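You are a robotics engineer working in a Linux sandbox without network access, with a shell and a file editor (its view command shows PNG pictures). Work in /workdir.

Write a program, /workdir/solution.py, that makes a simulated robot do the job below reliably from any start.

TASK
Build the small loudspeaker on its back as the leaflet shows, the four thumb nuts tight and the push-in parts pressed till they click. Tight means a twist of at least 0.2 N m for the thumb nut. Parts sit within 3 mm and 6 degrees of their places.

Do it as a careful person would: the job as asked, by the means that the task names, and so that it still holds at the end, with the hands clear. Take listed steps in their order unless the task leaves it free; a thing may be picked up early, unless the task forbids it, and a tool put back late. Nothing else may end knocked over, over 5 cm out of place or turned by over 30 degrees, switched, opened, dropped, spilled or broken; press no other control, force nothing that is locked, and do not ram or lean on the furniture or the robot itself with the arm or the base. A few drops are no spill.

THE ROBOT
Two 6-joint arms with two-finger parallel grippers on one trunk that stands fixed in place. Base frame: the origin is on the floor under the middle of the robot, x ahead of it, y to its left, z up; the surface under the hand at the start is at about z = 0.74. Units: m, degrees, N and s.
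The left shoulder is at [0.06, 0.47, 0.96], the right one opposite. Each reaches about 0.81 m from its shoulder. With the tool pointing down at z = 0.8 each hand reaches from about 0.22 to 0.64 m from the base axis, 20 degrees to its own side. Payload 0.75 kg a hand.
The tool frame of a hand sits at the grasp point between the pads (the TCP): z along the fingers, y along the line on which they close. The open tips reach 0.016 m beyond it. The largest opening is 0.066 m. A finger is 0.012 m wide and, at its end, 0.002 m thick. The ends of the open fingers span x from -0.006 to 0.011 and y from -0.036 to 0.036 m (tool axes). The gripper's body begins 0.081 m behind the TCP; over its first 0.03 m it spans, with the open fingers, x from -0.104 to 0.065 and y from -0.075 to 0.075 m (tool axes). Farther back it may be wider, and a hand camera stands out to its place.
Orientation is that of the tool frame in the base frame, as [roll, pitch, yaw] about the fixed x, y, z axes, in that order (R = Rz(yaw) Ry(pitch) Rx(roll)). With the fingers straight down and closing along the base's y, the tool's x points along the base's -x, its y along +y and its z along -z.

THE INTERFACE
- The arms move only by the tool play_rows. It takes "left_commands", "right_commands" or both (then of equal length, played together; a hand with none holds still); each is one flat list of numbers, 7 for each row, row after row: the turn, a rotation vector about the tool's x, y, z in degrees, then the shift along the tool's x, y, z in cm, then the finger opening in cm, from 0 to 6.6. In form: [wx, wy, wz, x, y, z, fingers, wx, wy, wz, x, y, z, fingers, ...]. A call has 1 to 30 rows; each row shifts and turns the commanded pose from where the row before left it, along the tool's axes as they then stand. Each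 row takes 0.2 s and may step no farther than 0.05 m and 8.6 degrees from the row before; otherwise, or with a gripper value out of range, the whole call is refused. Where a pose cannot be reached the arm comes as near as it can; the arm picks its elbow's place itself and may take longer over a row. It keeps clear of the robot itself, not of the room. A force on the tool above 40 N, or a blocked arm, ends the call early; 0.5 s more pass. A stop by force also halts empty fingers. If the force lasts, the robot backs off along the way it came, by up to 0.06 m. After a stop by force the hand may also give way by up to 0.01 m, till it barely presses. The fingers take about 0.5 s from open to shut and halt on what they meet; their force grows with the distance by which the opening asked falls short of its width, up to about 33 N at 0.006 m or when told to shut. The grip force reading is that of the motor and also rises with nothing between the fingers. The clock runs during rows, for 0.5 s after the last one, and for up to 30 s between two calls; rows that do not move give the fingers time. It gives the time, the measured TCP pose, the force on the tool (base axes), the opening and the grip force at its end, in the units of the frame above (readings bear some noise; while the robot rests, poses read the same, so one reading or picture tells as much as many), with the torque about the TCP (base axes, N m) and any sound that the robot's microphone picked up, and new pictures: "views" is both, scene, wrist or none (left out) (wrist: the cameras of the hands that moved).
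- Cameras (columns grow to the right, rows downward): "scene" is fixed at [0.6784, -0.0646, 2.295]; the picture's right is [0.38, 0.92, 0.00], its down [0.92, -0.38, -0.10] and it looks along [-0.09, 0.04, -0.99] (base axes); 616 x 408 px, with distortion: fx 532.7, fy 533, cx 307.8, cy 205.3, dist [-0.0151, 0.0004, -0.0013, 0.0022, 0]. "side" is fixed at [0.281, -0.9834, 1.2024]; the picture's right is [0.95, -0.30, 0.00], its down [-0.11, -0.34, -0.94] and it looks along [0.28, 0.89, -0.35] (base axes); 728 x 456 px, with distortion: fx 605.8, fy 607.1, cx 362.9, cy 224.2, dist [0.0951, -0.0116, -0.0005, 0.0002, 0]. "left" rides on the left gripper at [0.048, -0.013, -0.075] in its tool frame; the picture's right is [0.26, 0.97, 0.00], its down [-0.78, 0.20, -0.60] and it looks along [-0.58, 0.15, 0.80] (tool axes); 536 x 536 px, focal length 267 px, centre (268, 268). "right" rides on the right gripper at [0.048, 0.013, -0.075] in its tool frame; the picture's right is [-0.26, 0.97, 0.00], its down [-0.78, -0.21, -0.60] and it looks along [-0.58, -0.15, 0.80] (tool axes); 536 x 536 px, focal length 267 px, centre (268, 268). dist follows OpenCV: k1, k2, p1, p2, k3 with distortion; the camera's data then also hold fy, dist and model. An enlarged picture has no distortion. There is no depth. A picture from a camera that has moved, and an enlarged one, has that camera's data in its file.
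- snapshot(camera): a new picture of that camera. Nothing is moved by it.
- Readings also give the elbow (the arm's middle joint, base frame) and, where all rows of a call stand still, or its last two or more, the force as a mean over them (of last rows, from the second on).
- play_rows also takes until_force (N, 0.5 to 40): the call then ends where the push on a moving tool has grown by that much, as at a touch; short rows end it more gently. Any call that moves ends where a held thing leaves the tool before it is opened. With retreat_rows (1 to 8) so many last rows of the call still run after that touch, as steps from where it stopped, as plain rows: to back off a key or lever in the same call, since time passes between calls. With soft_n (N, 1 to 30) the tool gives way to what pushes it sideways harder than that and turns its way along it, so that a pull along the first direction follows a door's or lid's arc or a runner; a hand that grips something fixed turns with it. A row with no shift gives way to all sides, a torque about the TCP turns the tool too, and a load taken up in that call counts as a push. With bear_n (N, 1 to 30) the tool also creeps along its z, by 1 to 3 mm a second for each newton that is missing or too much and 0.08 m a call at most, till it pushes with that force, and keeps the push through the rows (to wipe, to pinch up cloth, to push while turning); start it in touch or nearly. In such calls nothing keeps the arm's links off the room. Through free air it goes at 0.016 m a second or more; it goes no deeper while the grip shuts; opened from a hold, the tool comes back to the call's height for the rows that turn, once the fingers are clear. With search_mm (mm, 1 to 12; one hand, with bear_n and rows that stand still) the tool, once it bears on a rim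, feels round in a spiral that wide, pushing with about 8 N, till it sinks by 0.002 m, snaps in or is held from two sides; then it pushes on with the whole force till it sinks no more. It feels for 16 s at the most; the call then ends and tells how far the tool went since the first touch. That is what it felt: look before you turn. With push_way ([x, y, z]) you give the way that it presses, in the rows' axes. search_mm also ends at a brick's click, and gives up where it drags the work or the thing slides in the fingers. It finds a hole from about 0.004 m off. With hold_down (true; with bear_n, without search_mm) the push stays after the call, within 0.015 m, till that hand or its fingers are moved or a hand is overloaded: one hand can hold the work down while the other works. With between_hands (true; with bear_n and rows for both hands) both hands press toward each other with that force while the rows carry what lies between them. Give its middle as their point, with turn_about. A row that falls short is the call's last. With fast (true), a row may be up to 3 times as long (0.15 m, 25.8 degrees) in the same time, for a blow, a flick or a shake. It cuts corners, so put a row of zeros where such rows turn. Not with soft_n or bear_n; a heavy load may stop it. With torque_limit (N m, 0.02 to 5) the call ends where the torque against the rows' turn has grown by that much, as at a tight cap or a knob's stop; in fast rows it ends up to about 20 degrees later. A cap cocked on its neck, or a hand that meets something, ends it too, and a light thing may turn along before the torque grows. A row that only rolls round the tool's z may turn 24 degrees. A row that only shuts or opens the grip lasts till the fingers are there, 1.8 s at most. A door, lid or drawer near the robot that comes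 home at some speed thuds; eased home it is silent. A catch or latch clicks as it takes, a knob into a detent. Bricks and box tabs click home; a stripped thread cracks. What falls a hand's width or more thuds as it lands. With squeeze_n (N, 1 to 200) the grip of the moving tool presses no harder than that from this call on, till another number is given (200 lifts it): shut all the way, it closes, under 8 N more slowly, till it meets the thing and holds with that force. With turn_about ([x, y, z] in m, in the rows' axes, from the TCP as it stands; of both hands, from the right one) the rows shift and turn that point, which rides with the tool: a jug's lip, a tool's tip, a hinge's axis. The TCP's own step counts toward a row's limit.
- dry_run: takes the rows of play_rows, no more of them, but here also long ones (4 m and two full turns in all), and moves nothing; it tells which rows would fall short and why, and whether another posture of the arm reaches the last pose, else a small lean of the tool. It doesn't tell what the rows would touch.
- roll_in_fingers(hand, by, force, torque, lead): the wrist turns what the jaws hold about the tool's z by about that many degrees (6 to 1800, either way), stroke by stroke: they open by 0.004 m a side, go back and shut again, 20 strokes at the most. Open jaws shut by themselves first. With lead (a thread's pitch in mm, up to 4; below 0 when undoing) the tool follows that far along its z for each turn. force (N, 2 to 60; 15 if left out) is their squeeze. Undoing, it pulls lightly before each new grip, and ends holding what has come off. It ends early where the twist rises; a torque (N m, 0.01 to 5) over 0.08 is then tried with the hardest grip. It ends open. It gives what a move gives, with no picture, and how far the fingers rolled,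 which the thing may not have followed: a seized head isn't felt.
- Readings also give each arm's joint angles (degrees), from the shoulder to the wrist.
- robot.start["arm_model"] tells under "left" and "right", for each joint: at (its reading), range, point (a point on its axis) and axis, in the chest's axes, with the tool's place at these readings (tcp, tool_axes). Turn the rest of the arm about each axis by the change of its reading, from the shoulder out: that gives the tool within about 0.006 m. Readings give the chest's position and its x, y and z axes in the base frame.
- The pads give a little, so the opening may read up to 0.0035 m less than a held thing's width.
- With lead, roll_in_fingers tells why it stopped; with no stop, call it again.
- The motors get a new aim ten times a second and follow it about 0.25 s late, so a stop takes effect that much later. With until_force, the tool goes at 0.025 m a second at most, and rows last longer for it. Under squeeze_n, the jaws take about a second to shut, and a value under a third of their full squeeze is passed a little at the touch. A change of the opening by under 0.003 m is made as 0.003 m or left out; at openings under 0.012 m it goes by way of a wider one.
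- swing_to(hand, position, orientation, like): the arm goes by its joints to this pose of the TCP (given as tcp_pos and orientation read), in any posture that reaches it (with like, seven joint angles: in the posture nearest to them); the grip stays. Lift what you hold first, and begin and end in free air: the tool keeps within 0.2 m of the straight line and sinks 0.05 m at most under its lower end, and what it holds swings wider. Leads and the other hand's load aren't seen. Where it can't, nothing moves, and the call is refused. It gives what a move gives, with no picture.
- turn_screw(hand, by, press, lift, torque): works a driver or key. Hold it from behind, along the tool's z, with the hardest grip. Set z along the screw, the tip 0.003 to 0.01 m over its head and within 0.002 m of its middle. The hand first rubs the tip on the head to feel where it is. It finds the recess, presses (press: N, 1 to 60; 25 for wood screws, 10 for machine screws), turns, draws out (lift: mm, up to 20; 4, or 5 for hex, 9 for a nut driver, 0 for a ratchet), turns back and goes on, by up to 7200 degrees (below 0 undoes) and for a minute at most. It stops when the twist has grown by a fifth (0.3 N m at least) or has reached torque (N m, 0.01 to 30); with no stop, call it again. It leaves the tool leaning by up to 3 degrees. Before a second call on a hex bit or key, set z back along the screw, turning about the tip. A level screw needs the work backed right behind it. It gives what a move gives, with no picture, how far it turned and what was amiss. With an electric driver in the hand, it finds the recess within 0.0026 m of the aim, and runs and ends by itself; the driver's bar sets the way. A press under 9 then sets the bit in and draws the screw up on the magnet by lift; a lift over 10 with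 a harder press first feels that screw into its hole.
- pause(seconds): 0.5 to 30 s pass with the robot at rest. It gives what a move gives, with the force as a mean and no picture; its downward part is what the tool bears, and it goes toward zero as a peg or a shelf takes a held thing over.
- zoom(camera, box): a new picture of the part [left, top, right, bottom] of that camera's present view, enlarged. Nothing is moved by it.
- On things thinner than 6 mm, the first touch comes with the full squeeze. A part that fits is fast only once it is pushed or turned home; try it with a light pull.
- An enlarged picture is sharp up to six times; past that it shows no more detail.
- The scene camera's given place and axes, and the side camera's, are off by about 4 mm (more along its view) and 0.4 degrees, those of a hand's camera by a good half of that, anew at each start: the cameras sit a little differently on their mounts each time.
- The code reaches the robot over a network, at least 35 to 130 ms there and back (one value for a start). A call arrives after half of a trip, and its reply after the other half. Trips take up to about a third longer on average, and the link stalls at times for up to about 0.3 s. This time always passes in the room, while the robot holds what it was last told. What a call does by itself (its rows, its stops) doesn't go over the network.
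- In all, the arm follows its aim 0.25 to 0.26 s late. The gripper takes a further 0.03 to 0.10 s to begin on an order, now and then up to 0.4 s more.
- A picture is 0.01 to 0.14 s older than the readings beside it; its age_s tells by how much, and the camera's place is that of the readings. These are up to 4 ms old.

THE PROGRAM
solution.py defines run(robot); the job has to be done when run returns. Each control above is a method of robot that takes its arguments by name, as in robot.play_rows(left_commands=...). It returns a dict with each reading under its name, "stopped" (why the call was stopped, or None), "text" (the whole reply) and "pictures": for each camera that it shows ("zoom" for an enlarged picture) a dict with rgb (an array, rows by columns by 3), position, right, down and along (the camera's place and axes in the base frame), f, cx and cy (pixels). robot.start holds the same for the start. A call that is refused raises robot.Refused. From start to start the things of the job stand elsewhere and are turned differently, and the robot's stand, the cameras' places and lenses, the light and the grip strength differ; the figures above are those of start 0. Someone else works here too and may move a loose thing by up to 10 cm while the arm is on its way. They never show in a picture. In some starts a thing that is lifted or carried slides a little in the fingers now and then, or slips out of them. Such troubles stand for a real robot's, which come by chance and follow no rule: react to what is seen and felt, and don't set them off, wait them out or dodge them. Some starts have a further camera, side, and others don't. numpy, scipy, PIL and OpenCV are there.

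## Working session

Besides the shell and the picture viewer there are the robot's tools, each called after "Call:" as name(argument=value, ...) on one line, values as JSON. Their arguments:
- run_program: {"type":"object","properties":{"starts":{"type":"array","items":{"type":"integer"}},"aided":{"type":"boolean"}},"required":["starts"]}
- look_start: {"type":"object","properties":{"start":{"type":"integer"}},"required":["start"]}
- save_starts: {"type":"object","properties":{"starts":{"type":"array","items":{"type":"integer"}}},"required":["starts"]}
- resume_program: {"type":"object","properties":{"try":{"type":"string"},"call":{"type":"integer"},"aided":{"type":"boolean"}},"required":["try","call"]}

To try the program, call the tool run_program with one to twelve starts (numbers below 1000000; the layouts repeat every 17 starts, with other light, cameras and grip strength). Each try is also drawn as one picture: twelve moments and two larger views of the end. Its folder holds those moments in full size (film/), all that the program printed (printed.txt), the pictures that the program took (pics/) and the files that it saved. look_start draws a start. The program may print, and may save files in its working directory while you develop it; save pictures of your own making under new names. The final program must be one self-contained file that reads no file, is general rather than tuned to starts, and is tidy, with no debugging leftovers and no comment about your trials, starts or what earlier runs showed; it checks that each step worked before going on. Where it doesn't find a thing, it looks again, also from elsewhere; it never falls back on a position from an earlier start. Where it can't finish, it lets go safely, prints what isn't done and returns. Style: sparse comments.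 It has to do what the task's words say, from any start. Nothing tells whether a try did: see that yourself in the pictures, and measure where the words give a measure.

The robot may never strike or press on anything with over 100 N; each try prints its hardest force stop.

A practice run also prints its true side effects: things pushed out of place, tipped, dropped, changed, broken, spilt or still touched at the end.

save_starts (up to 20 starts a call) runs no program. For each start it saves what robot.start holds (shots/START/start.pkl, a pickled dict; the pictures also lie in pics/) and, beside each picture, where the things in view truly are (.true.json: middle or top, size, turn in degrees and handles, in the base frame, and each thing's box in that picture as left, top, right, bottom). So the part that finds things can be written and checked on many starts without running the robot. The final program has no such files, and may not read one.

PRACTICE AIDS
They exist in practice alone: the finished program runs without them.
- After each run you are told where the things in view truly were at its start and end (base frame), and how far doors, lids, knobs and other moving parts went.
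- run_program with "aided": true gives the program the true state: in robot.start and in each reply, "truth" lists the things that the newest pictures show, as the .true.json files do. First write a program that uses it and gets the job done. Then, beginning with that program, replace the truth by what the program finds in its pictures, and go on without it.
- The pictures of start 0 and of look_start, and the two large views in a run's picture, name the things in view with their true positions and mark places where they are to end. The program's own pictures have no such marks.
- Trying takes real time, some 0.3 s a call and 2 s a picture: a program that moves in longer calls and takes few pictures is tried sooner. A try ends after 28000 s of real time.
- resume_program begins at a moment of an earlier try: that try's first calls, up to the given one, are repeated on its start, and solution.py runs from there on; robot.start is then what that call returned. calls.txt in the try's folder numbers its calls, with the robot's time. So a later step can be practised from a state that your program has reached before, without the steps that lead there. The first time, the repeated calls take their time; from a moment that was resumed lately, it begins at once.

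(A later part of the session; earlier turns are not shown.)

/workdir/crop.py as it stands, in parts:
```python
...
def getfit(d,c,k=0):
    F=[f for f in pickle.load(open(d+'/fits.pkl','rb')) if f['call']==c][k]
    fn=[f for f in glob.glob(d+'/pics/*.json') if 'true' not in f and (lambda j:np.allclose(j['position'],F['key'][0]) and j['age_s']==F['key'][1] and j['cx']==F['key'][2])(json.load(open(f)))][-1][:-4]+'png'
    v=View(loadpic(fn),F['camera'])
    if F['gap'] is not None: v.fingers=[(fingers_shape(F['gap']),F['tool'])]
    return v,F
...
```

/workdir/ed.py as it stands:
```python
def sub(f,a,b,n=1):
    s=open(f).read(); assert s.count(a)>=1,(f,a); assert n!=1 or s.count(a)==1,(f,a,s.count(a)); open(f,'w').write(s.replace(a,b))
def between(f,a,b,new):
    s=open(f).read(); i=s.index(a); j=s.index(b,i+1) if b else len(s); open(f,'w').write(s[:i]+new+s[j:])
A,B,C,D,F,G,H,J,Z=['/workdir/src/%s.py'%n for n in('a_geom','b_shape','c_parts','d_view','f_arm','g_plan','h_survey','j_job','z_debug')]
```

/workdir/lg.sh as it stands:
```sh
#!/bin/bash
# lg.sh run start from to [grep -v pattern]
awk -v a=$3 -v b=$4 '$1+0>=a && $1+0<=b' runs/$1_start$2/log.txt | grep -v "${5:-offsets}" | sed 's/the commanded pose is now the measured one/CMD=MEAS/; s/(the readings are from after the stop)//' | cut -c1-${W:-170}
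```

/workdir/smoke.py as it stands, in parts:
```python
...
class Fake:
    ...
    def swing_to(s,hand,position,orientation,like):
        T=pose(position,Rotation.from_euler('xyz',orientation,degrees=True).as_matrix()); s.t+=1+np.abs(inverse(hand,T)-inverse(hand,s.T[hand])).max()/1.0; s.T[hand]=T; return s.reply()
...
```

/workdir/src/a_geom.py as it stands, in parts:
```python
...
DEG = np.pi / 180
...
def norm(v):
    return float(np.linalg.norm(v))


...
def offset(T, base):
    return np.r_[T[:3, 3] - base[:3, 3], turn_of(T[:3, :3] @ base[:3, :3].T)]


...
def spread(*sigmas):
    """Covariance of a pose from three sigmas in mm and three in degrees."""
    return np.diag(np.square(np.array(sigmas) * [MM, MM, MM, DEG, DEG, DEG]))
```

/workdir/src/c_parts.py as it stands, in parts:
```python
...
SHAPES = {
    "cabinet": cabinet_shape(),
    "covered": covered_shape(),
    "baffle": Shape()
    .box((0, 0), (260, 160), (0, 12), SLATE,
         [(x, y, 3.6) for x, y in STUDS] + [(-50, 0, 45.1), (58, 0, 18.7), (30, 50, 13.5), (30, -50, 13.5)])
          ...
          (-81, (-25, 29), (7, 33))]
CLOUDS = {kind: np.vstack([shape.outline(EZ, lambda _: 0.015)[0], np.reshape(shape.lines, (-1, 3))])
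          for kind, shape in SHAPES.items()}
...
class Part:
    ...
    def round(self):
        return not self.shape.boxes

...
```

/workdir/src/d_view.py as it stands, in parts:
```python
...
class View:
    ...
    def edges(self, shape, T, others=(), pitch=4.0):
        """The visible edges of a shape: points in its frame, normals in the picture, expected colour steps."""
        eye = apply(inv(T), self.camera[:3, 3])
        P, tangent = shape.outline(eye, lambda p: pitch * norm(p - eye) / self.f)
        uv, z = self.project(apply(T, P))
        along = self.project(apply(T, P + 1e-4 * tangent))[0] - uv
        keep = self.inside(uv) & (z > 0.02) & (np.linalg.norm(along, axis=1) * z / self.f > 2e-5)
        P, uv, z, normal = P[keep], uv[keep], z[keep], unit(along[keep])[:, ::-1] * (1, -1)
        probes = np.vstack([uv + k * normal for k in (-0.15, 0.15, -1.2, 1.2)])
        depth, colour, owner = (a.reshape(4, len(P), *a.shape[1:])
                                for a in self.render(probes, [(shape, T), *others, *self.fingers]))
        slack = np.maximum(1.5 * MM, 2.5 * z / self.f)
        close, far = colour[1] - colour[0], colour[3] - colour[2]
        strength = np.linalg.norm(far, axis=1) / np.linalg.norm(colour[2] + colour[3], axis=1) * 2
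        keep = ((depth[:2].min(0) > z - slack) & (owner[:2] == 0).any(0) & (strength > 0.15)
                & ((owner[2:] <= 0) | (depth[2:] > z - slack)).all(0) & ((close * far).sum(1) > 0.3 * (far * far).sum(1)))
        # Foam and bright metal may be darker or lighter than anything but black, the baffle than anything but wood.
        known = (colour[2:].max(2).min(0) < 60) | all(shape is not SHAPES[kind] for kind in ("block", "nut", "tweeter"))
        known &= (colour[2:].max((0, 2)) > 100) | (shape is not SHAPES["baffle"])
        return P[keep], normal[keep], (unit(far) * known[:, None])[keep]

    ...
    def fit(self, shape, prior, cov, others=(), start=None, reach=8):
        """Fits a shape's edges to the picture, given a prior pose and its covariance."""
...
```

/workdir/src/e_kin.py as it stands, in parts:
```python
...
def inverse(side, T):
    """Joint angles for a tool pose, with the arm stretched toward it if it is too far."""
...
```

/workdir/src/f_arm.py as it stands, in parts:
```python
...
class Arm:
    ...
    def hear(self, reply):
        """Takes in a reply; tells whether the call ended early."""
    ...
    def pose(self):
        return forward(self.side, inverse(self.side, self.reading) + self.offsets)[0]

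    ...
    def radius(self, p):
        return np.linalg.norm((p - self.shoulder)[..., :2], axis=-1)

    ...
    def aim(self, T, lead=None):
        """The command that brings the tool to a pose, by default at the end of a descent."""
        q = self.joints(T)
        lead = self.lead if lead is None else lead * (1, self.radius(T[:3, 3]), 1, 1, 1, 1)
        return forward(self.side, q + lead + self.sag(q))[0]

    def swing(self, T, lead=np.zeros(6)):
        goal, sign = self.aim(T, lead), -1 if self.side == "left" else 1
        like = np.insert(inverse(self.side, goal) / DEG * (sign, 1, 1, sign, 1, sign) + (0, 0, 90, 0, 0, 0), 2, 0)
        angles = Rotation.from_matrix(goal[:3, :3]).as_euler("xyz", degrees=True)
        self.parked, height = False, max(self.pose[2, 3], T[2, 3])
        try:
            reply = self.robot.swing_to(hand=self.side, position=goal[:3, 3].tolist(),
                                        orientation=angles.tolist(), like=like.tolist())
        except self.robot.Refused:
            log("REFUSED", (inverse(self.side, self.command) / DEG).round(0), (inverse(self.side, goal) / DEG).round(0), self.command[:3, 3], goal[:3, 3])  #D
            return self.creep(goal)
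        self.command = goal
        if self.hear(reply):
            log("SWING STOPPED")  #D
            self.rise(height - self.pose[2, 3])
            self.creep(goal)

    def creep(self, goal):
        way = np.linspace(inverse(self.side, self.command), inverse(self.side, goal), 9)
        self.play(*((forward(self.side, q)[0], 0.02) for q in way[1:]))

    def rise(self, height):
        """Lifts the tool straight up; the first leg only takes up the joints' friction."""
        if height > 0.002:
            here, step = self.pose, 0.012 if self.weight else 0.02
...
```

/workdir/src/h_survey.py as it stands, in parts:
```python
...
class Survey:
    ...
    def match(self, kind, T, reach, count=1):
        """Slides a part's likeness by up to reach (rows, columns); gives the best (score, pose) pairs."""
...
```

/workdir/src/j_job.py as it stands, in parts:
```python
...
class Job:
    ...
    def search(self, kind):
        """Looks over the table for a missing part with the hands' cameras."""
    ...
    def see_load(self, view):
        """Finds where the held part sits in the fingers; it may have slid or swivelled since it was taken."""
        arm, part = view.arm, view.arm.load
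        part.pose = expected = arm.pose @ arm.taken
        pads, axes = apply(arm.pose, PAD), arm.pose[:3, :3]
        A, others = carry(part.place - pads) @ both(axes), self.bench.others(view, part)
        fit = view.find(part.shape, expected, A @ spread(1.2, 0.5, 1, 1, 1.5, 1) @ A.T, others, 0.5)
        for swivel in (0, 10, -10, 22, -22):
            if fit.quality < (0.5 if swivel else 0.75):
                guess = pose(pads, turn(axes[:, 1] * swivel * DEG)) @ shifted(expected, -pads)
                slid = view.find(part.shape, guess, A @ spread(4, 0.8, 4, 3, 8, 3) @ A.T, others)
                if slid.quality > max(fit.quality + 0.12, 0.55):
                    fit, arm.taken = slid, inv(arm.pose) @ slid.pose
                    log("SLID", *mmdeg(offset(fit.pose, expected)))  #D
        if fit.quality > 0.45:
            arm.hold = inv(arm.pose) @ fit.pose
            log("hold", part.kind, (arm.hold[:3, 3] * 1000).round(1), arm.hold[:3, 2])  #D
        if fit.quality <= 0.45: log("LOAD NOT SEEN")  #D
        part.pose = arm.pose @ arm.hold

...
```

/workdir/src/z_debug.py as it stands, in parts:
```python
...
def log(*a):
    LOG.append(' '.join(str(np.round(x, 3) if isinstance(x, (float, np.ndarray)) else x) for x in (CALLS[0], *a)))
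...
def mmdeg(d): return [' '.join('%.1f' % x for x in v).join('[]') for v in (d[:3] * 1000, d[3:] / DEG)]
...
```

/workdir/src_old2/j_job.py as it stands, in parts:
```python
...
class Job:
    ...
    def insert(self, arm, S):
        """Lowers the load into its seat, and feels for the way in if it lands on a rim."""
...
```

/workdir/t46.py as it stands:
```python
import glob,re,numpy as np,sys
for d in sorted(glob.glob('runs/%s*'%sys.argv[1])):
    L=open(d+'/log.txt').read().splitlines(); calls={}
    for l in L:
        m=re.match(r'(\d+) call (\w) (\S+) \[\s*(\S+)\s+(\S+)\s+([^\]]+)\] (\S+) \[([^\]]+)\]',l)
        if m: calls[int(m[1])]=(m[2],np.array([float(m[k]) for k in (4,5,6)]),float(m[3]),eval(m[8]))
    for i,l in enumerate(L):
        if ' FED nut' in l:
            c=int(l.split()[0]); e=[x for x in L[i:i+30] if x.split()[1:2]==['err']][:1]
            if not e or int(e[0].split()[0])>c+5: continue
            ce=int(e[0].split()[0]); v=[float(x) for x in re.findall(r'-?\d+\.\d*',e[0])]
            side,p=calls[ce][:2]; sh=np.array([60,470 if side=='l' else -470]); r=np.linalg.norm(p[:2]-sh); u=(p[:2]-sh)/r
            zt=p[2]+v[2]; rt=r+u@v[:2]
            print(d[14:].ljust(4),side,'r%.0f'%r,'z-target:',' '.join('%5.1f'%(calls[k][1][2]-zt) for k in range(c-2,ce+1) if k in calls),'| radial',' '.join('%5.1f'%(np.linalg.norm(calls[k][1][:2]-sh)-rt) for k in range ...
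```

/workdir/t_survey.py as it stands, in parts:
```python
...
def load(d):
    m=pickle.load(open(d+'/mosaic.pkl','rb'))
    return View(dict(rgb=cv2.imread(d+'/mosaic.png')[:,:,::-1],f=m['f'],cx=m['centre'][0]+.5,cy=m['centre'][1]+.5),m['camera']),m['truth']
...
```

```bash
cd /workdir && cat > t52.py <<'EOF'
import glob,re
n=0
for d in sorted(glob.glob('runs/0[23][0-9]_start*')):
    try: L=open(d+'/log.txt').read().splitlines()
    except: continue
    if len(L)<600: continue
    n+=1
    for i,l in enumerate(L):
        if 'slipped out' in l:
            k=l.split()[3]; c=L[i-1]
            nxt=[x for x in L[i:] if re.match(r'\d+ (INSTALL|RELAY|AT SEAT|TROUBLE|SEATED)',x)][1:3]
            print(d[5:],l.split()[0],k,re.search(r'\[.*?\]',c).group(0),'swing' if 'swing' in l else 'rows','|',' ; '.join(re.sub(r'\s+',' ',x)[:95] for x in nxt[:1]))
print(n)
EOF
python3 t52.py; W=150 ./lg.sh 036 124 226 243 "offsets\|cand\|rise\|ON WORK\|fit"
```

```text
021_start36 349 nut [237.3 163.2 849.8] rows | 364 RELAY nut right tilt 47.0 pen 0.0 [ 0.408 -0.099 0.74 ] [0.455 0.07 0.74 ] [0. 0. 1.]
021_start37 296 nut [233.2 169.3 849.6] rows | 306 RELAY nut left tilt -41.0 pen 0.0 [ 0.524 -0.056 0.74 ] [0.47 0.16 0.74] [-0. 0. 1.]
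021_start38 221 baffle [ 587.  -563.3  786.8] rows | 233 INSTALL baffle right [ 0.606 -0.568 0.744]
021_start39 414 nut [228.2 161.6 847.2] rows | 427 RELAY nut right tilt 35.0 pen 0.0 [ 0.261 -0.201 0.74 ] [0.455 0.07 0.74 ] [ 0. -0. 1.]
021_start40 374 nut [241.9 161.5 849.3] rows | 387 RELAY nut right tilt 0.0 pen 0.0 [ 0.49 -0.178 0.74 ] [ 0.455 -0.065 0.74 ] [-0. -0. 1.]
021_start41 354 nut [290.9 171.  849. ] rows | 367 RELAY nut right tilt 0.0 pen 0.0 [ 0.432 -0.153 0.74 ] [ 0.245 -0.14 0.74 ] [-0. -0. 1.]
021_start43 185 baffle [ 694.3 -437.7  847.9] rows | 198 RELAY baffle right tilt -20.0 pen 0.0 [ 0.673 -0.462 0.749] [ 0.335 -0.305 0.74 ] [-0. 0. 1
021_start44 269 nut [348.1 -88.6 846.2] rows | 279 INSTALL nut right [ 0.481 -0.3 0.74 ]
024_start56 64 nut [307.  203.5 807. ] swing | 76 RELAY nut right tilt 0.0 pen 0.0 [ 0.284 -0.073 0.74 ] [ 0.26 -0.2 0.74] [-0. -0. 1.]
024_start66 105 baffle [ 695.5 -368.2  823.7] rows | 117 RELAY baffle right tilt -28.0 pen 2 [ 0.761 -0.409 0.753] [ 0.395 -0.275 0.74 ] [-0. 0. 1.]
030_start70 571 tweeter [317.7  11.4 898.6] swing | 584 AT SEAT tweeter 0.226 [-1.1 -2.4 17.7] [1.0 0.1 -0.0]
030_start80 665 vent [348.8   9.7 903.7] rows | 679 AT SEAT vent 0.918 [0.6 -1.0 0.2] [-0.9 -0.5 0.0]
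034_start102 514 woofer [497.4 247.7 850. ] rows | 527 INSTALL woofer left [0.498 0.261 0.74 ]
034_start104 409 nut [ 334.6 -150.4  824. ] swing | 421 INSTALL nut right [ 0.354 -0.168 0.74 ]
034_start108 181 baffle [ 538.2 -229.1  870.9] swing | 193 INSTALL baffle right [ 0.545 -0.232 0.759]
034_start108 235 nut [ 323.6 -206.3  863.9] rows | 247 RELAY nut right tilt 35.0 pen 0.0 [ 0.318 -0.221 0.74 ] [0.455 0.07 0.74 ] [0. 0. 1.]
034_start117 106 board [457.5 157.7 860.2] swing | 117 INSTALL board left [0.445 0.187 0.74 ]
034_start86 488 woofer [376.8 265.5 842.1] rows | 501 INSTALL woofer left [0.38 0.265 0.74 ]
036_start115 376 nut [ 341.4 -208.2  827. ] swing | 387 RELAY nut right tilt 0.0 pen 0.0 [ 0.357 -0.245 0.753] [ 0.35 -0.245 0.753] [ 0.615 -0.788 
036_start115 491 tweeter [301.3  17.8 880.2] rows | 504 AT SEAT tweeter 0.399 [-1.1 2.1 17.8] [-0.0 -2.8 -0.0]
036_start124 231 nut [434.7 270.8 856.4] swing | 242 AT SEAT nut 0.319 [-6.1 -6.3 1.2] [-0.1 -0.5 -0.0]
67
226 call l 326.0 [488.3 346.8 756.4] 45.8 [0.1, 1.6, 6.2] -0.08 -84.2 stops so far: 1, the hardest at 40 N
226 descend miss [-0.7 -0.4 -0.9] [0.4 0.2 0.0] lead [-0.  -0.3  0.2 -0.4 -0.3  0.2]
227 call l 327.4 [489.7 346.4 756.4] 25.0 [4.0, -0.2, 6.7] 0.04 -84.4 stops so far: 1, the hardest at 40 N
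227 GRIP nut gap 25.0 width 26.0
228 call l 328.6 [490.  346.1 787.4] 25.0 [0.8, 0.0, -7.8] -0.03 -84.4 stops so far: 1, the hardest at 40 N
229 hold nut [ 4.3  0.2 16.2] [-0.01  0.   -1.  ]
230 call l 330.1 [489.7 346.3 836. ] 25.0 [-2.1, -0.2, -7.8] 0.01 -84.4 stops so far: 1, the hardest at 40 N
231 call l 332.1 [434.7 270.8 856.4] 0.0 [-10.8, 7.0, 1.0] 0.06 -16.9 stops so far: 1, the hardest at 40 N stopped (left hand): the held thing left th
231 TROUBLE the nut slipped out of the fingers ['  File "solution.py", line 1428, in travel', '    arm.swing(end)', '    ~~~~~~~~~^^^^^', '  File "sol
232 call l 333.1 [437.1 271.4 856.4] 12.2 [-10.9, 5.8, 0.8] 0.03 -17.6 stops so far: 1, the hardest at 40 N
233 call l 334.3 [443.2 270.7 893.4] 12.2 [-1.1, -0.5, -8.0] -0.02 -18.8 stops so far: 1, the hardest at 40 N
234 call l 336.3 [ 60.6 172.4 981. ] 12.2 [0.0, -12.6, 0.9] -0.06 4.3 stops so far: 1, the hardest at 40 N
240 found woofer [0.413 0.272 0.74 ] [-0. -0.  1.] 1.26
240 found vent [0.654 0.322 0.753] [-0.969  0.229  0.087] 1.33
240 found vent [0.304 0.266 0.74 ] [ 0. -0.  1.] 1.31
240 found tweeter [0.527 0.522 0.74 ] [-0. -0.  1.] 1.22
240 found nut [ 0.26 -0.2   0.74] [ 0. -0.  1.] 1.25
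240 found nut [ 0.331 -0.231  0.74 ] [ 0. -0.  1.] 1.21
240 found nut [ 0.313 -0.306  0.74 ] [ 0. -0.  1.] 1.12
240 found knob [ 0.526 -0.211  0.74 ] [-0.  0.  1.] 1.28
241 call l 365.6 [221.3 175.6 908.9] 12.2 [0.6, -2.1, 4.2] 0.04 4.7 stops so far: 1, the hardest at 40 N
242 AT SEAT nut 0.319 [-6.1 -6.3 1.2] [-0.1 -0.5 -0.0]
242 RELAY nut right tilt 35.0 pen 0.0 [ 0.26 -0.2   0.74] [0.455 0.07  0.74 ] [0. 0. 1.]
243 call r 368.3 [  59.2 -179.1  982.5] 46.4 [0.0, -2.5, -1.1] 0.01 1.3 stops so far: 1, the hardest at 40 N
```

```bash
cd /workdir && python3 t46.py 036 2>/dev/null | tail -15; W=160 ./lg.sh 036 112 560 612 "offsets\|cand\|rise\|fit\|call\|descend"; grep -h "passed its lim" runs/036_start115/log.txt | cut -c1-200
```

```text
118  l r343 z-target:   8.0   1.7   0.5   0.5  -2.6 | radial  -1.8  -2.3  -2.2  -2.3   1.0 | Fz [18.2, 8.9, -6.4, -3.2]
118  r r497 z-target:   4.4  -0.9  -2.4  -2.2  -6.3 | radial  -1.7  -1.5  -1.8  -2.3  -0.1 | Fz [14.2, 7.4, -9.2, -3.7]
118  l r438 z-target:   9.7   1.7   0.1   0.1   0.1 | radial  -5.0  -4.7  -4.3  -4.2   1.8 | Fz [14.3, 8.2, -1.9, -0.3]
118  r r442 z-target:   5.4  -1.2  -2.5  -2.4  -2.9 | radial  -2.3  -2.2  -2.2  -2.4   0.5 | Fz [9.9, 10.6, -7.7, -4.1]
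119  l r355 z-target:   4.9  -2.0  -3.8  -3.7  -2.1 | radial  -3.2  -3.7  -4.2  -4.3   1.5 | Fz [11.6, 8.4, -2.6, -2.4]
119  r r499 z-target:   3.1  -1.6  -3.1  -3.2   6.8 | radial  -1.4  -2.1  -3.3  -3.3   1.0 | Fz [9.4, 9.4, -0.3, 0.7]
119  l r434 z-target:   4.3  -1.7  -3.7  -3.7  -4.2 | radial  -3.3  -3.5  -4.4  -4.4   1.0 | Fz [10.8, 7.6, 0.8, -3.3]
119  r r435 z-target:   4.2  -2.0  -4.0  -4.0   8.4 | radial  -2.9  -2.6  -3.9  -4.0   3.0 | Fz [11.7, 8.1, -5.7, 1.3]
120  r r486 z-target:   6.1  -1.1  -3.0  -2.8  -4.4 | radial  -4.8  -5.1  -5.0  -5.0  -0.3 | Fz [11.9, 9.3, -3.5, -2.8]
120  l r383 z-target:   6.5   0.4  -1.5  -1.5  -3.4 | radial  -2.8  -2.7  -3.4  -3.5   1.1 | Fz [14.0, 9.6, -5.9, -5.1]
120  r r413 z-target:   5.4  -0.7  -2.0  -1.9   6.1 | radial  -4.4  -4.1  -4.4  -4.5   1.7 | Fz [14.5, 10.1, -1.4, 0.5]
120  l r449 z-target:   6.8  -2.3  -3.5  -3.3  -3.9 | radial  -2.8  -2.4  -1.8  -1.9   1.0 | Fz [10.7, 10.5, -5.7, -2.6]
124  l r354 z-target:   4.7  -1.1  -2.6  -2.5  -1.3 | radial  -3.4  -4.2  -5.7  -5.9  -1.0 | Fz [13.8, 10.1, -2.3, -2.0]
124  r r503 z-target:   3.4   0.4  -1.3  -1.2  -3.5 | radial  -3.5  -3.9  -2.9  -3.2   0.9 | Fz [8.2, 6.1, -7.4, -1.6]
124  l r433 z-target:   8.3   2.4  -0.2  -0.2   8.6 | radial  -3.3  -3.5  -5.1  -5.2   1.1 | Fz [15.3, 8.7, -0.1, 2.2]
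565 GRIP knob gap 14.6 width 16.2
567 SLID [-4.8 -4.3 0.7] [-20.4 19.7 0.6]
567 hold knob [-3.9 -0.4 21.6] [ 0.476 -0.007 -0.879]
570 SLID [-0.4 -0.4 6.7] [1.3 -0.8 -0.1]
570 hold knob [-1.  -0.9 15.5] [ 0.455 -0.02  -0.89 ]
570 MISS knob [-1.2 3.4 41.9] [1.9 -0.3 -0.3]
570 TRUTH knob [0.297, 0.135, 0.887] -159.0 29 [0.873, 0.901]
572 hold knob [-0.8 -0.9 15. ] [ 0.461 -0.022 -0.887]
572 MISS knob [-0.6 0.3 2.8] [-0.6 0.1 -0.2]
572 TRUTH knob [0.297, 0.132, 0.847] -159.0 27 [0.834, 0.861]
573 FED knob 14.773 limit 6.3
575 WIGGLED knob 9.412
577 WIGGLED knob 6.995
579 SEARCHED knob -0.895
580 SUNK -0.766
582 PRESSED 14 -0.76
584 PRESSED 28 -0.776
594 TOP PRESSED 0.915
595 NO CLICK
602 TOP PRESSED -8.294
603 NO CLICK
610 TOP PRESSED -9.108
611 NO CLICK
612 SEATED knob 0.267 [0.4 0.5 0.5] [-0.8 0.2 0.0] []
612 TRUTH knob [0.291, 0.146, 0.833] -160.0 0 [0.824, 0.843]
612 TRUTH cabinet [0.293, 0.022, 0.785] 89.0 0 [0.74, 0.831]
164 call r 221.4 [ 555.6 -388.1  760.8] 55.0 [-2.8, -0.1, 0.0] -0.13 -114.5 stops so far: 1, the hardest at 40 N stopped in row 1 (right hand): the force on the tool passed its limit at 40 N (the read
```

```bash
cd /workdir && W=160 ./lg.sh 036 112 560 570 "offsets\|cand\|rise\|call\|descend"; W=160 ./lg.sh 036 105 420 432 "offsets\|cand\|rise\|call\|descend"; python3 crop.py runs/036_start112 4 340 567:0 567:3 570:0 572:0 >/dev/null
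```

```text
563 fit 189 knob q 0.98 n 46 [-1.3 -0.4 -1.1] [-0.1 0.1 0.0]
565 GRIP knob gap 14.6 width 16.2
567 fit 190 knob q 0.49 n 59 [-0.1 -0.3 -0.1] [-0.4 0.7 -0.0]
567 fit 191 knob q 0.57 n 58 [-0.5 -1.1 -2.1] [-0.0 1.3 0.0]
567 fit 192 knob q 0.31 n 71 [-6.4 -6.2 7.0] [-0.4 3.1 0.4]
567 fit 193 knob q 0.56 n 58 [1.2 0.7 -2.1] [6.8 -5.5 0.0]
567 fit 194 knob q 0.32 n 66 [-1.2 -1.7 2.2] [2.2 -4.4 -0.7]
567 fit 195 knob q 0.63 n 36 [-1.2 -0.7 -0.5] [-4.7 4.3 0.8]
567 SLID [-4.8 -4.3 0.7] [-20.4 19.7 0.6]
567 hold knob [-3.9 -0.4 21.6] [ 0.476 -0.007 -0.879]
570 fit 196 knob q 0.49 n 41 [0.2 -1.5 0.3] [0.2 -0.0 0.0]
570 fit 197 knob q 0.78 n 40 [-0.4 -0.4 6.7] [1.3 -0.8 -0.1]
570 SLID [-0.4 -0.4 6.7] [1.3 -0.8 -0.1]
570 hold knob [-1.  -0.9 15.5] [ 0.455 -0.02  -0.89 ]
570 fit 198 baffle q 0.9 n 63 [0.3 0.0 0.1] [0.0 -0.0 -0.0]
570 MISS knob [-1.2 3.4 41.9] [1.9 -0.3 -0.3]
570 TRUTH knob [0.297, 0.135, 0.887] -159.0 29 [0.873, 0.901]
421 fit 147 tweeter q 0.89 n 194 [-0.1 -0.5 -0.6] [-0.3 -0.0 0.0]
421 hold tweeter [ 2.7 -0.2 37.4] [-0.009  0.006 -1.   ]
424 fit 148 tweeter q 0.4 n 206 [0.3 0.1 0.0] [1.3 -0.7 -0.1]
424 fit 149 tweeter q 0.47 n 190 [1.4 1.6 -1.6] [2.9 -2.1 -0.2]
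424 fit 150 tweeter q 0.38 n 219 [1.8 3.1 -0.0] [5.0 -2.8 -0.4]
424 fit 151 tweeter q 0.46 n 197 [1.5 3.0 -1.3] [4.2 -2.8 -0.9]
424 fit 152 tweeter q 0.34 n 216 [3.2 6.2 -1.7] [1.1 -0.9 1.2]
424 fit 153 tweeter q 0.74 n 210 [2.0 3.1 -0.1] [8.2 -5.2 -0.5]
424 SLID [7.5 11.9 2.7] [27.0 -16.6 -1.8]
424 hold tweeter [-12.   -0.2  34.7] [ 0.523  0.006 -0.853]
424 fit 154 baffle q 0.86 n 220 [-10.1 0.4 0.2] [0.1 0.0 0.4]
424 MISS tweeter [15.0 19.4 12.1] [30.3 -15.3 -1.1]
424 TRUTH tweeter [0.302, -0.002, 0.853] -3.0 33 [0.821, 0.884]
426 fit 155 tweeter q 0.56 n 151 [-0.1 0.5 -0.4] [0.0 0.2 -0.0]
426 fit 156 tweeter q 0.72 n 169 [0.6 -1.9 -4.0] [-3.7 -3.1 0.0]
426 SLID [0.6 -1.9 -4.0] [-3.7 -3.1 0.0]
426 hold tweeter [-13.   -1.7  38.8] [ 0.497  0.086 -0.863]
426 fit 157 baffle q 0.91 n 304 [-4.8 0.7 0.5] [-0.0 0.1 0.5]
426 MISS tweeter [3.0 -2.0 -4.3] [-3.5 -3.2 -0.0]
426 TRUTH tweeter [0.293, -0.015, 0.843] 2.0 1 [0.827, 0.859]
428 fit 158 tweeter q 0.71 n 168 [-0.1 0.0 0.1] [-0.3 -0.1 -0.0]
428 fit 159 tweeter q 0.72 n 172 [1.1 0.0 0.3] [-0.2 -2.5 -0.3]
428 hold tweeter [-12.9  -1.6  38.7] [ 0.493  0.091 -0.865]
428 fit 160 baffle q 0.92 n 306 [-2.6 0.3 0.5] [-0.1 -0.0 0.3]
428 MISS tweeter [-0.7 -0.9 0.7] [-0.2 -0.0 0.1]
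428 TRUTH tweeter [0.291, -0.015, 0.848] 2.0 5 [0.829, 0.867]
430 fit 161 tweeter q 0.72 n 168 [-0.1 0.1 0.2] [-0.2 -0.1 -0.0]
430 fit 162 tweeter q 0.74 n 172 [1.3 0.2 0.3] [0.2 -2.8 -0.4]
430 hold tweeter [-12.9  -1.6  38.6] [ 0.495  0.09  -0.864]
430 fit 163 baffle q 0.91 n 285 [-2.2 0.1 0.3] [-0.1 0.0 0.2]
430 MISS tweeter [0.5 -0.1 -1.0] [-0.2 -0.1 -0.1]
430 TRUTH tweeter [0.292, -0.014, 0.846] 2.0 5 [0.828, 0.865]
431 FED tweeter 17.715 limit 18.0
432 SUNK 9.322
```

View /tmp/m.png

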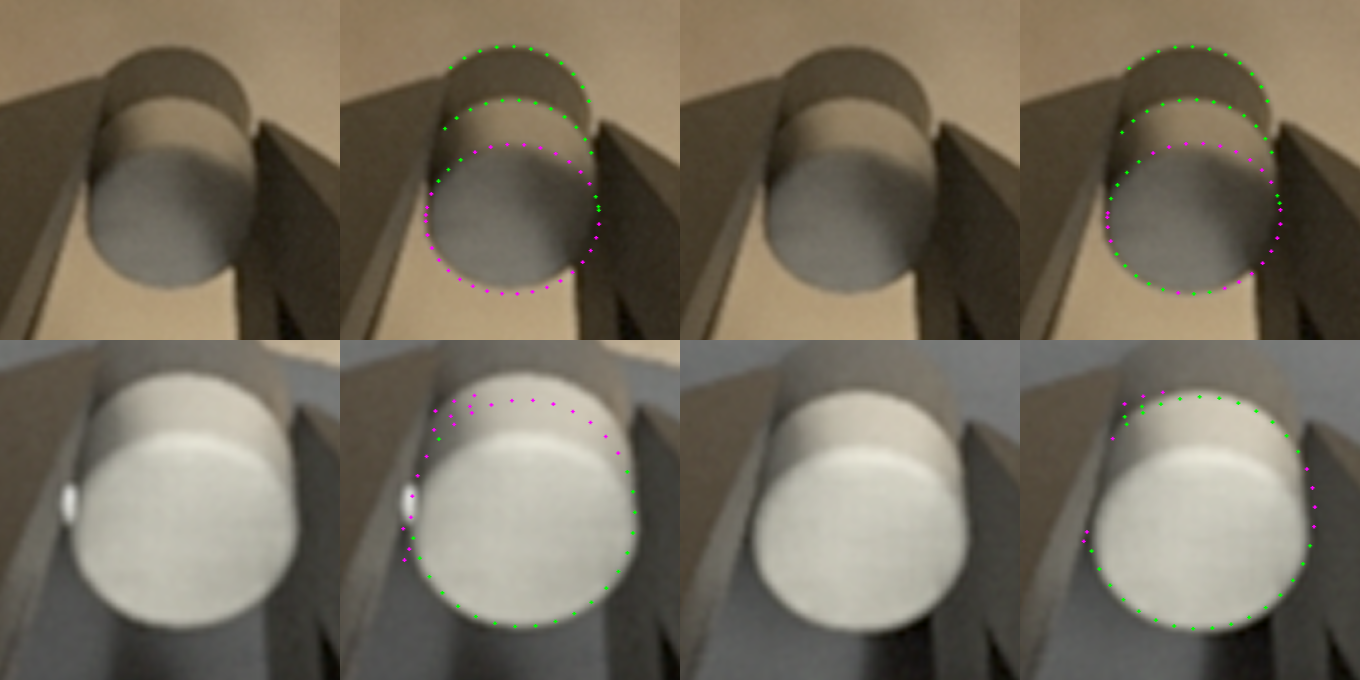

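```bash
cd /workdir && W=190 ./lg.sh 036 105 415 425 "offsets\|cand\|fit"; echo; W=190 ./lg.sh 036 124 200 212 "offsets\|cand\|fit"; W=190 ./lg.sh 036 115 160 168 "offsets\|cand\|fit"
```

```text
415 call l 755.7 [607.2 435.3 838.1] 66.1 [-20.2, 0.0, 0.5] 0.01 74.6
416 call l 757.6 [612.2 437.5 820.6] 66.1 [5.1, -0.2, 5.4] -0.06 74.5
416 descend miss [-0.9 -0.0 -0.6] [0.0 -0.1 -0.2] lead [-0.2 -0.1 -0.1 -0.1 -0.1 -0.4]
418 call l 760.0 [612.3 434.9 780.6] 66.1 [5.8, 0.1, 3.6] -0.06 75.2
418 descend miss [-0.4 -0.8 -1.3] [0.3 0.2 0.3] lead [-0.  -0.3  0.  -0.3 -0.3  0.1]
419 call l 761.4 [612.2 434.9 780.2] 48.3 [2.6, -0.7, 7.8] -0.03 75.2
419 GRIP tweeter gap 48.3 width 50.0
420 call l 762.8 [610.2 435.3 811.7] 48.3 [-2.9, -0.3, -8.3] -0.03 75.2
420 rise [-1.9 0.7 -1.5] [-0.1 0.2 -0.0]
421 hold tweeter [ 2.7 -0.2 37.4] [-0.009  0.006 -1.   ]
422 call l 764.0 [609.9 435.2 818.2] 48.3 [-3.6, -0.5, -7.5] 0.01 75.2
422 rise [-0.3 -0.1 0.5] [-0.0 -0.1 0.0]
423 call l 766.0 [298.1  -7.6 877.9] 48.3 [1.6, -3.5, -6.8] 0.0 118.4
424 SLID [7.5 11.9 2.7] [27.0 -16.6 -1.8]
424 hold tweeter [-12.   -0.2  34.7] [ 0.523  0.006 -0.853]
424 MISS tweeter [15.0 19.4 12.1] [30.3 -15.3 -1.1]
424 TRUTH tweeter [0.302, -0.002, 0.853] -3.0 33 [0.821, 0.884]
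425 call l 769.5 [301.5  -8.5 872.5] 48.3 [3.0, -2.2, 4.4] -0.21 89.4
425 descend miss [2.4 0.5 0.1] [0.1 -0.1 0.3] lead [-0.2 -0.4  0.3 -0.5 -0.3  0.3]

200 call r 280.4 [ 654.6 -402.7  768.9] 43.2 [-1.7, 0.5, 6.0] 0.06 99.5
200 GRIP baffle gap 43.2 width 44.2
201 call r 282.8 [ 627.1 -407.2  768.1] 43.2 [24.9, 0.9, -5.7] 0.02 97.5
202 call r 284.2 [ 629.2 -406.8  805.3] 43.2 [-1.8, 0.7, -9.9] -0.06 97.9
202 rise [2.0 0.3 4.2] [0.1 -0.6 0.2]
203 hold baffle [  3.3 -17.3  16.5] [ 0.007  0.006 -1.   ]
204 call r 285.9 [ 630.3 -407.1  842.1] 43.2 [-1.7, -0.4, -10.8] -0.04 98.3
204 rise [1.0 -0.4 4.2] [-0.0 -0.7 0.2]
205 call r 288.5 [453.8 -75.4 844.7] 43.5 [-15.6, -21.7, -3.9] -0.11 -39.9 stops so far: 1, the hardest at 40 N stopped (right hand): the force on the tool passed its limit at 40 N ; CMD=MEA
205 SWING STOPPED
206 call r 290.5 [453.  -85.6 911.9] 43.2 [22.3, 21.6, -1.7] 0.03 -38.9 stops so far: 1, the hardest at 40 N
206 rise [9.7 0.6 15.6] [1.6 -1.7 -1.8]
207 call r 295.9 [304.2  33.2 877.3] 43.2 [11.7, 23.1, -4.2] 0.02 -112.0 stops so far: 1, the hardest at 40 N
208 hold baffle [  2.5 -16.9  16.5] [ 0.075 -0.05  -0.996]
208 MISS baffle [11.4 -0.8 20.3] [-4.7 3.9 -2.0]
208 TRUTH baffle [0.309, 0.049, 0.869] -92.0 7 [0.84, 0.898]
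209 call r 299.7 [302.8  35.8 861.7] 43.2 [4.1, 10.9, -0.4] -0.05 -110.7 stops so far: 1, the hardest at 40 N
209 descend miss [10.5 3.6 6.2] [0.6 -0.8 -1.4] lead [ 0.5 -1.3  3.   0.4 -1.5 -1.1]
210 hold baffle [  2.6 -16.9  16.5] [ 0.075 -0.049 -0.996]
210 MISS baffle [11.1 3.5 6.2] [0.7 -0.9 -1.2]
210 TRUTH baffle [0.308, 0.053, 0.856] -92.0 0 [0.843, 0.869]
211 call r 303.3 [292.   31.9 859. ] 43.2 [1.6, 4.9, 0.3] -0.05 -110.9 stops so far: 1, the hardest at 40 N
211 descend miss [-0.2 -0.5 3.2] [0.3 -0.2 -0.3] lead [ 0.5 -0.9  2.7  0.5 -1.4 -1.3]
212 hold baffle [  2.6 -16.9  16.5] [ 0.076 -0.048 -0.996]
212 MISS baffle [0.3 -0.5 3.4] [0.2 -0.1 -0.3]
212 TRUTH baffle [0.297, 0.049, 0.853] -91.0 0 [0.84, 0.865]
160 hold baffle [ 5.8 17.3 15. ] [-0.337 -0.001 -0.941]
161 call r 217.5 [ 548.9 -389.1  770.9] 43.2 [-1.2, -0.2, 1.5] 0.11 -113.0
161 descend miss [2.7 -2.2 4.4] [-0.3 -0.9 0.3] lead [-0.   0.1 -0.  -0.  -0.1  0.1]
162 call r 219.2 [ 552.  -388.7  765.2] 43.5 [-5.8, -2.4, 15.9] 0.25 -114.1
163 call r 220.6 [ 554.8 -388.4  764.4] 43.5 [-7.9, -2.8, 27.3] 0.31 -114.5
164 call r 221.4 [ 555.6 -388.1  760.8] 55.0 [-2.8, -0.1, 0.0] -0.13 -114.5 stops so far: 1, the hardest at 40 N stopped in row 1 (right hand): the force on the tool passed its limit at 40 N
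165 call r 223.0 [ 560.6 -387.7  814.2] 60.0 [-0.6, 0.9, -6.6] -0.11 -112.4 stops so far: 1, the hardest at 40 N
165 rise [4.8 0.2 9.8] [0.0 -1.2 0.3]
165 INSTALL baffle right [ 0.539 -0.397  0.74 ]
166 call r 223.8 [ 560.7 -387.6  815.1] 60.0 [0.3, -0.2, -7.2] -0.1 -112.3 stops so far: 1, the hardest at 40 N
167 call r 227.1 [ 550.1 -393.2  803.1] 60.0 [11.7, 1.2, -1.3] -0.02 85.8 stops so far: 1, the hardest at 40 N
168 call r 229.1 [ 554.8 -391.2  793.6] 60.0 [2.4, 1.5, 3.7] 0.01 86.3 stops so far: 1, the hardest at 40 N
168 descend miss [-0.9 0.3 -3.1] [0.0 0.3 -0.1] lead [-0.  -0.2  0.  -0.1 -0.1  0.1]
```

```bash
cd /workdir && cat > p3.py <<'EOF'
from ed import *
between(F,"    def swing(self, T, lead=np.zeros(6)):","    def creep(self, goal):",'''    def swing(self, T, lead=np.zeros(6)):
        """Goes to a pose by the joints; slowly where the robot refuses that or stops on the way."""
        goal, height, self.parked = self.aim(T, lead), max(self.pose[2, 3], T[2, 3]), False
        try:
            if self.swing_joints(goal):
                log("SWING STOPPED")  #D
                self.rise(height - self.pose[2, 3])
                self.creep(goal)
                self.swing_joints(goal)
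        except self.robot.Refused:
            log("REFUSED", (inverse(self.side, self.command) / DEG).round(0), (inverse(self.side, goal) / DEG).round(0), self.command[:3, 3], goal[:3, 3])  #D
            self.creep(goal)
        log("swing", *mmdeg(offset(self.pose, T)), "lead", lead[1] / DEG, "r", self.radius(T[:3, 3]))  #D

    def swing_joints(self, goal):
        sign = -1 if self.side == "left" else 1
        like = np.insert(inverse(self.side, goal) / DEG * (sign, 1, 1, sign, 1, sign) + (0, 0, 90, 0, 0, 0), 2, 0)
        angles = Rotation.from_matrix(goal[:3, :3]).as_euler("xyz", degrees=True)
        reply = self.robot.swing_to(hand=self.side, position=goal[:3, 3].tolist(), orientation=angles.tolist(),
                                    like=like.tolist())
        self.command = goal
        return self.hear(reply)

''')
sub(J,"        arm.swing(end)\n","        arm.swing(end, arm.RISING * (qb[1] < qa[1]))\n")
sub(D,'''        # Foam and bright metal may be darker''','''        # Foam, white and bright metal may be darker''')
sub(D,'for kind in ("block", "nut", "tweeter"))','for kind in GLOSSY)')
sub(C,"CLOUDS = {kind:",'GLOSSY = ("block", "nut", "tweeter", "knob")\nCLOUDS = {kind:')
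sub(J,"if slid.quality > max(fit.quality + 0.12, 0.55):","if slid.quality * min(1, 1.1 * slid.count / (fit.count + 1)) > max(fit.quality + 0.12, 0.55):")
EOF
python3 p3.py && cat > t53.py <<'EOF'
__name__='x'
exec(open('/workdir/crop.py').read())
# knob fits with and without sign knowledge
rows=[]
for d in sorted(glob.glob('runs/03[46]_start*')):
    FF=pickle.load(open(d+'/fits.pkl','rb')); seen=set()
    for f in FF:
        if f['kind']=='knob' and f['call'] not in seen and f['gap'] is not None:
            seen.add(f['call']); k=[j for j,g in enumerate([g for g in FF if g['call']==f['call']]) if g['kind']=='knob'][0]
            v,F=getfit(d,f['call'],k); oth=[(SHAPES[k],T) for k,T in F['others']]; out=[]
            for GLOSSY in (("block","nut","tweeter"),("block","nut","tweeter","knob")):
                out.append(v.fit(SHAPES['knob'],F['pose'],spread(1.2,1.2,1,1,1.5,1),oth,reach=4))
            rows.append((out[0].quality,out[1].quality,norm(out[0].pose[:3,3]-out[1].pose[:3,3])*1000,F['gap']*1000,d[5:],f['call']))
R=np.array([r[:3] for r in rows]); print(len(R),np.percentile(R,[0,5,25,50,95,100],axis=0).T)
for r in sorted(rows,key=lambda r:-r[2])[:8]+sorted(rows)[:8]: print(np.round(r[:4],2),r[4:])
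EOF
python3 t53.py
```

```text
162 [[0.2  0.64 0.75 0.81 1.   1.  ]
 [0.2  0.74 0.81 0.91 1.   1.  ]
 [0.   0.   0.01 0.03 0.79 1.58]]
[ 0.87  0.91  1.58 15.  ] ('036_start119', 659)
[ 0.9   0.89  1.57 15.4 ] ('036_start109', 619)
[ 0.89  0.95  1.32 15.6 ] ('034_start106', 103)
[ 0.85  0.92  1.3  15.4 ] ('034_start109', 626)
[ 0.76  0.86  1.16 15.  ] ('036_start120', 61)
[ 0.92  0.94  1.1  15.2 ] ('034_start117', 840)
[ 0.77  0.94  1.06 15.  ] ('036_start120', 612)
[0.24 0.31 1.04 0.  ] ('036_start112', 612)
[ 0.2   0.2   0.04 12.  ] ('036_start112', 626)
[0.24 0.31 1.04 0.  ] ('036_start112', 612)
[ 0.47  0.9   0.8  14.6 ] ('036_start112', 567)
[ 0.54  0.57  0.1  14.6 ] ('036_start112', 570)
[ 0.57  0.9   0.27 15.  ] ('036_start120', 609)
[ 0.59  0.93  0.46 15.4 ] ('034_start86', 647)
[ 0.6   0.95  0.16 15.2 ] ('034_start86', 62)
[ 0.61  0.91  0.35 15.  ] ('036_start120', 59)
```

```bash
cd /workdir && ls && wc -l src/*
```

```text
build.py
crop.py
dev.py
dev_models.py
ed.py
lg.sh
lib0.py
mont.py
p1.py
p2.py
p3.py
pics
runs
shots
showfits.py
sim_plan.py
smoke.py
solution.py
src
src_old1
src_old2
src_old3
src_old4
src_old5
src_old6
start0
t1.py
t10.py
t11.py
t12.py
t13.py
t2.py
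t20.py
t21.py
t22.py
t23.py
t24.py
t25.py
t26.py
t27.py
t28.py
t3.py
t30.py
t31.py
t32.py
t33.py
t34.py
t35.py
t36.py
t37.py
t38.py
t39.py
t4.py
t40.py
t41.py
t42.py
t43.py
t44.py
t45.py
t46.py
t47.py
t48.py
t49.py
t5.py
t50.py
t51.py
t52.py
t53.py
t6.py
t7.py
t8.py
t9.py
t_survey.py
tr.sh
x0.py
x1.py
x2.py
x3.py
x4.py
x5.py
x6.py
x7.py
x8.py
xs.py
   117 src/a_geom.py
   106 src/b_shape.py
   183 src/c_parts.py
   163 src/d_view.py
    33 src/e_kin.py
   288 src/f_arm.py
   293 src/g_plan.py
   204 src/h_survey.py
   625 src/j_job.py
    76 src/z_debug.py
  2088 total
```

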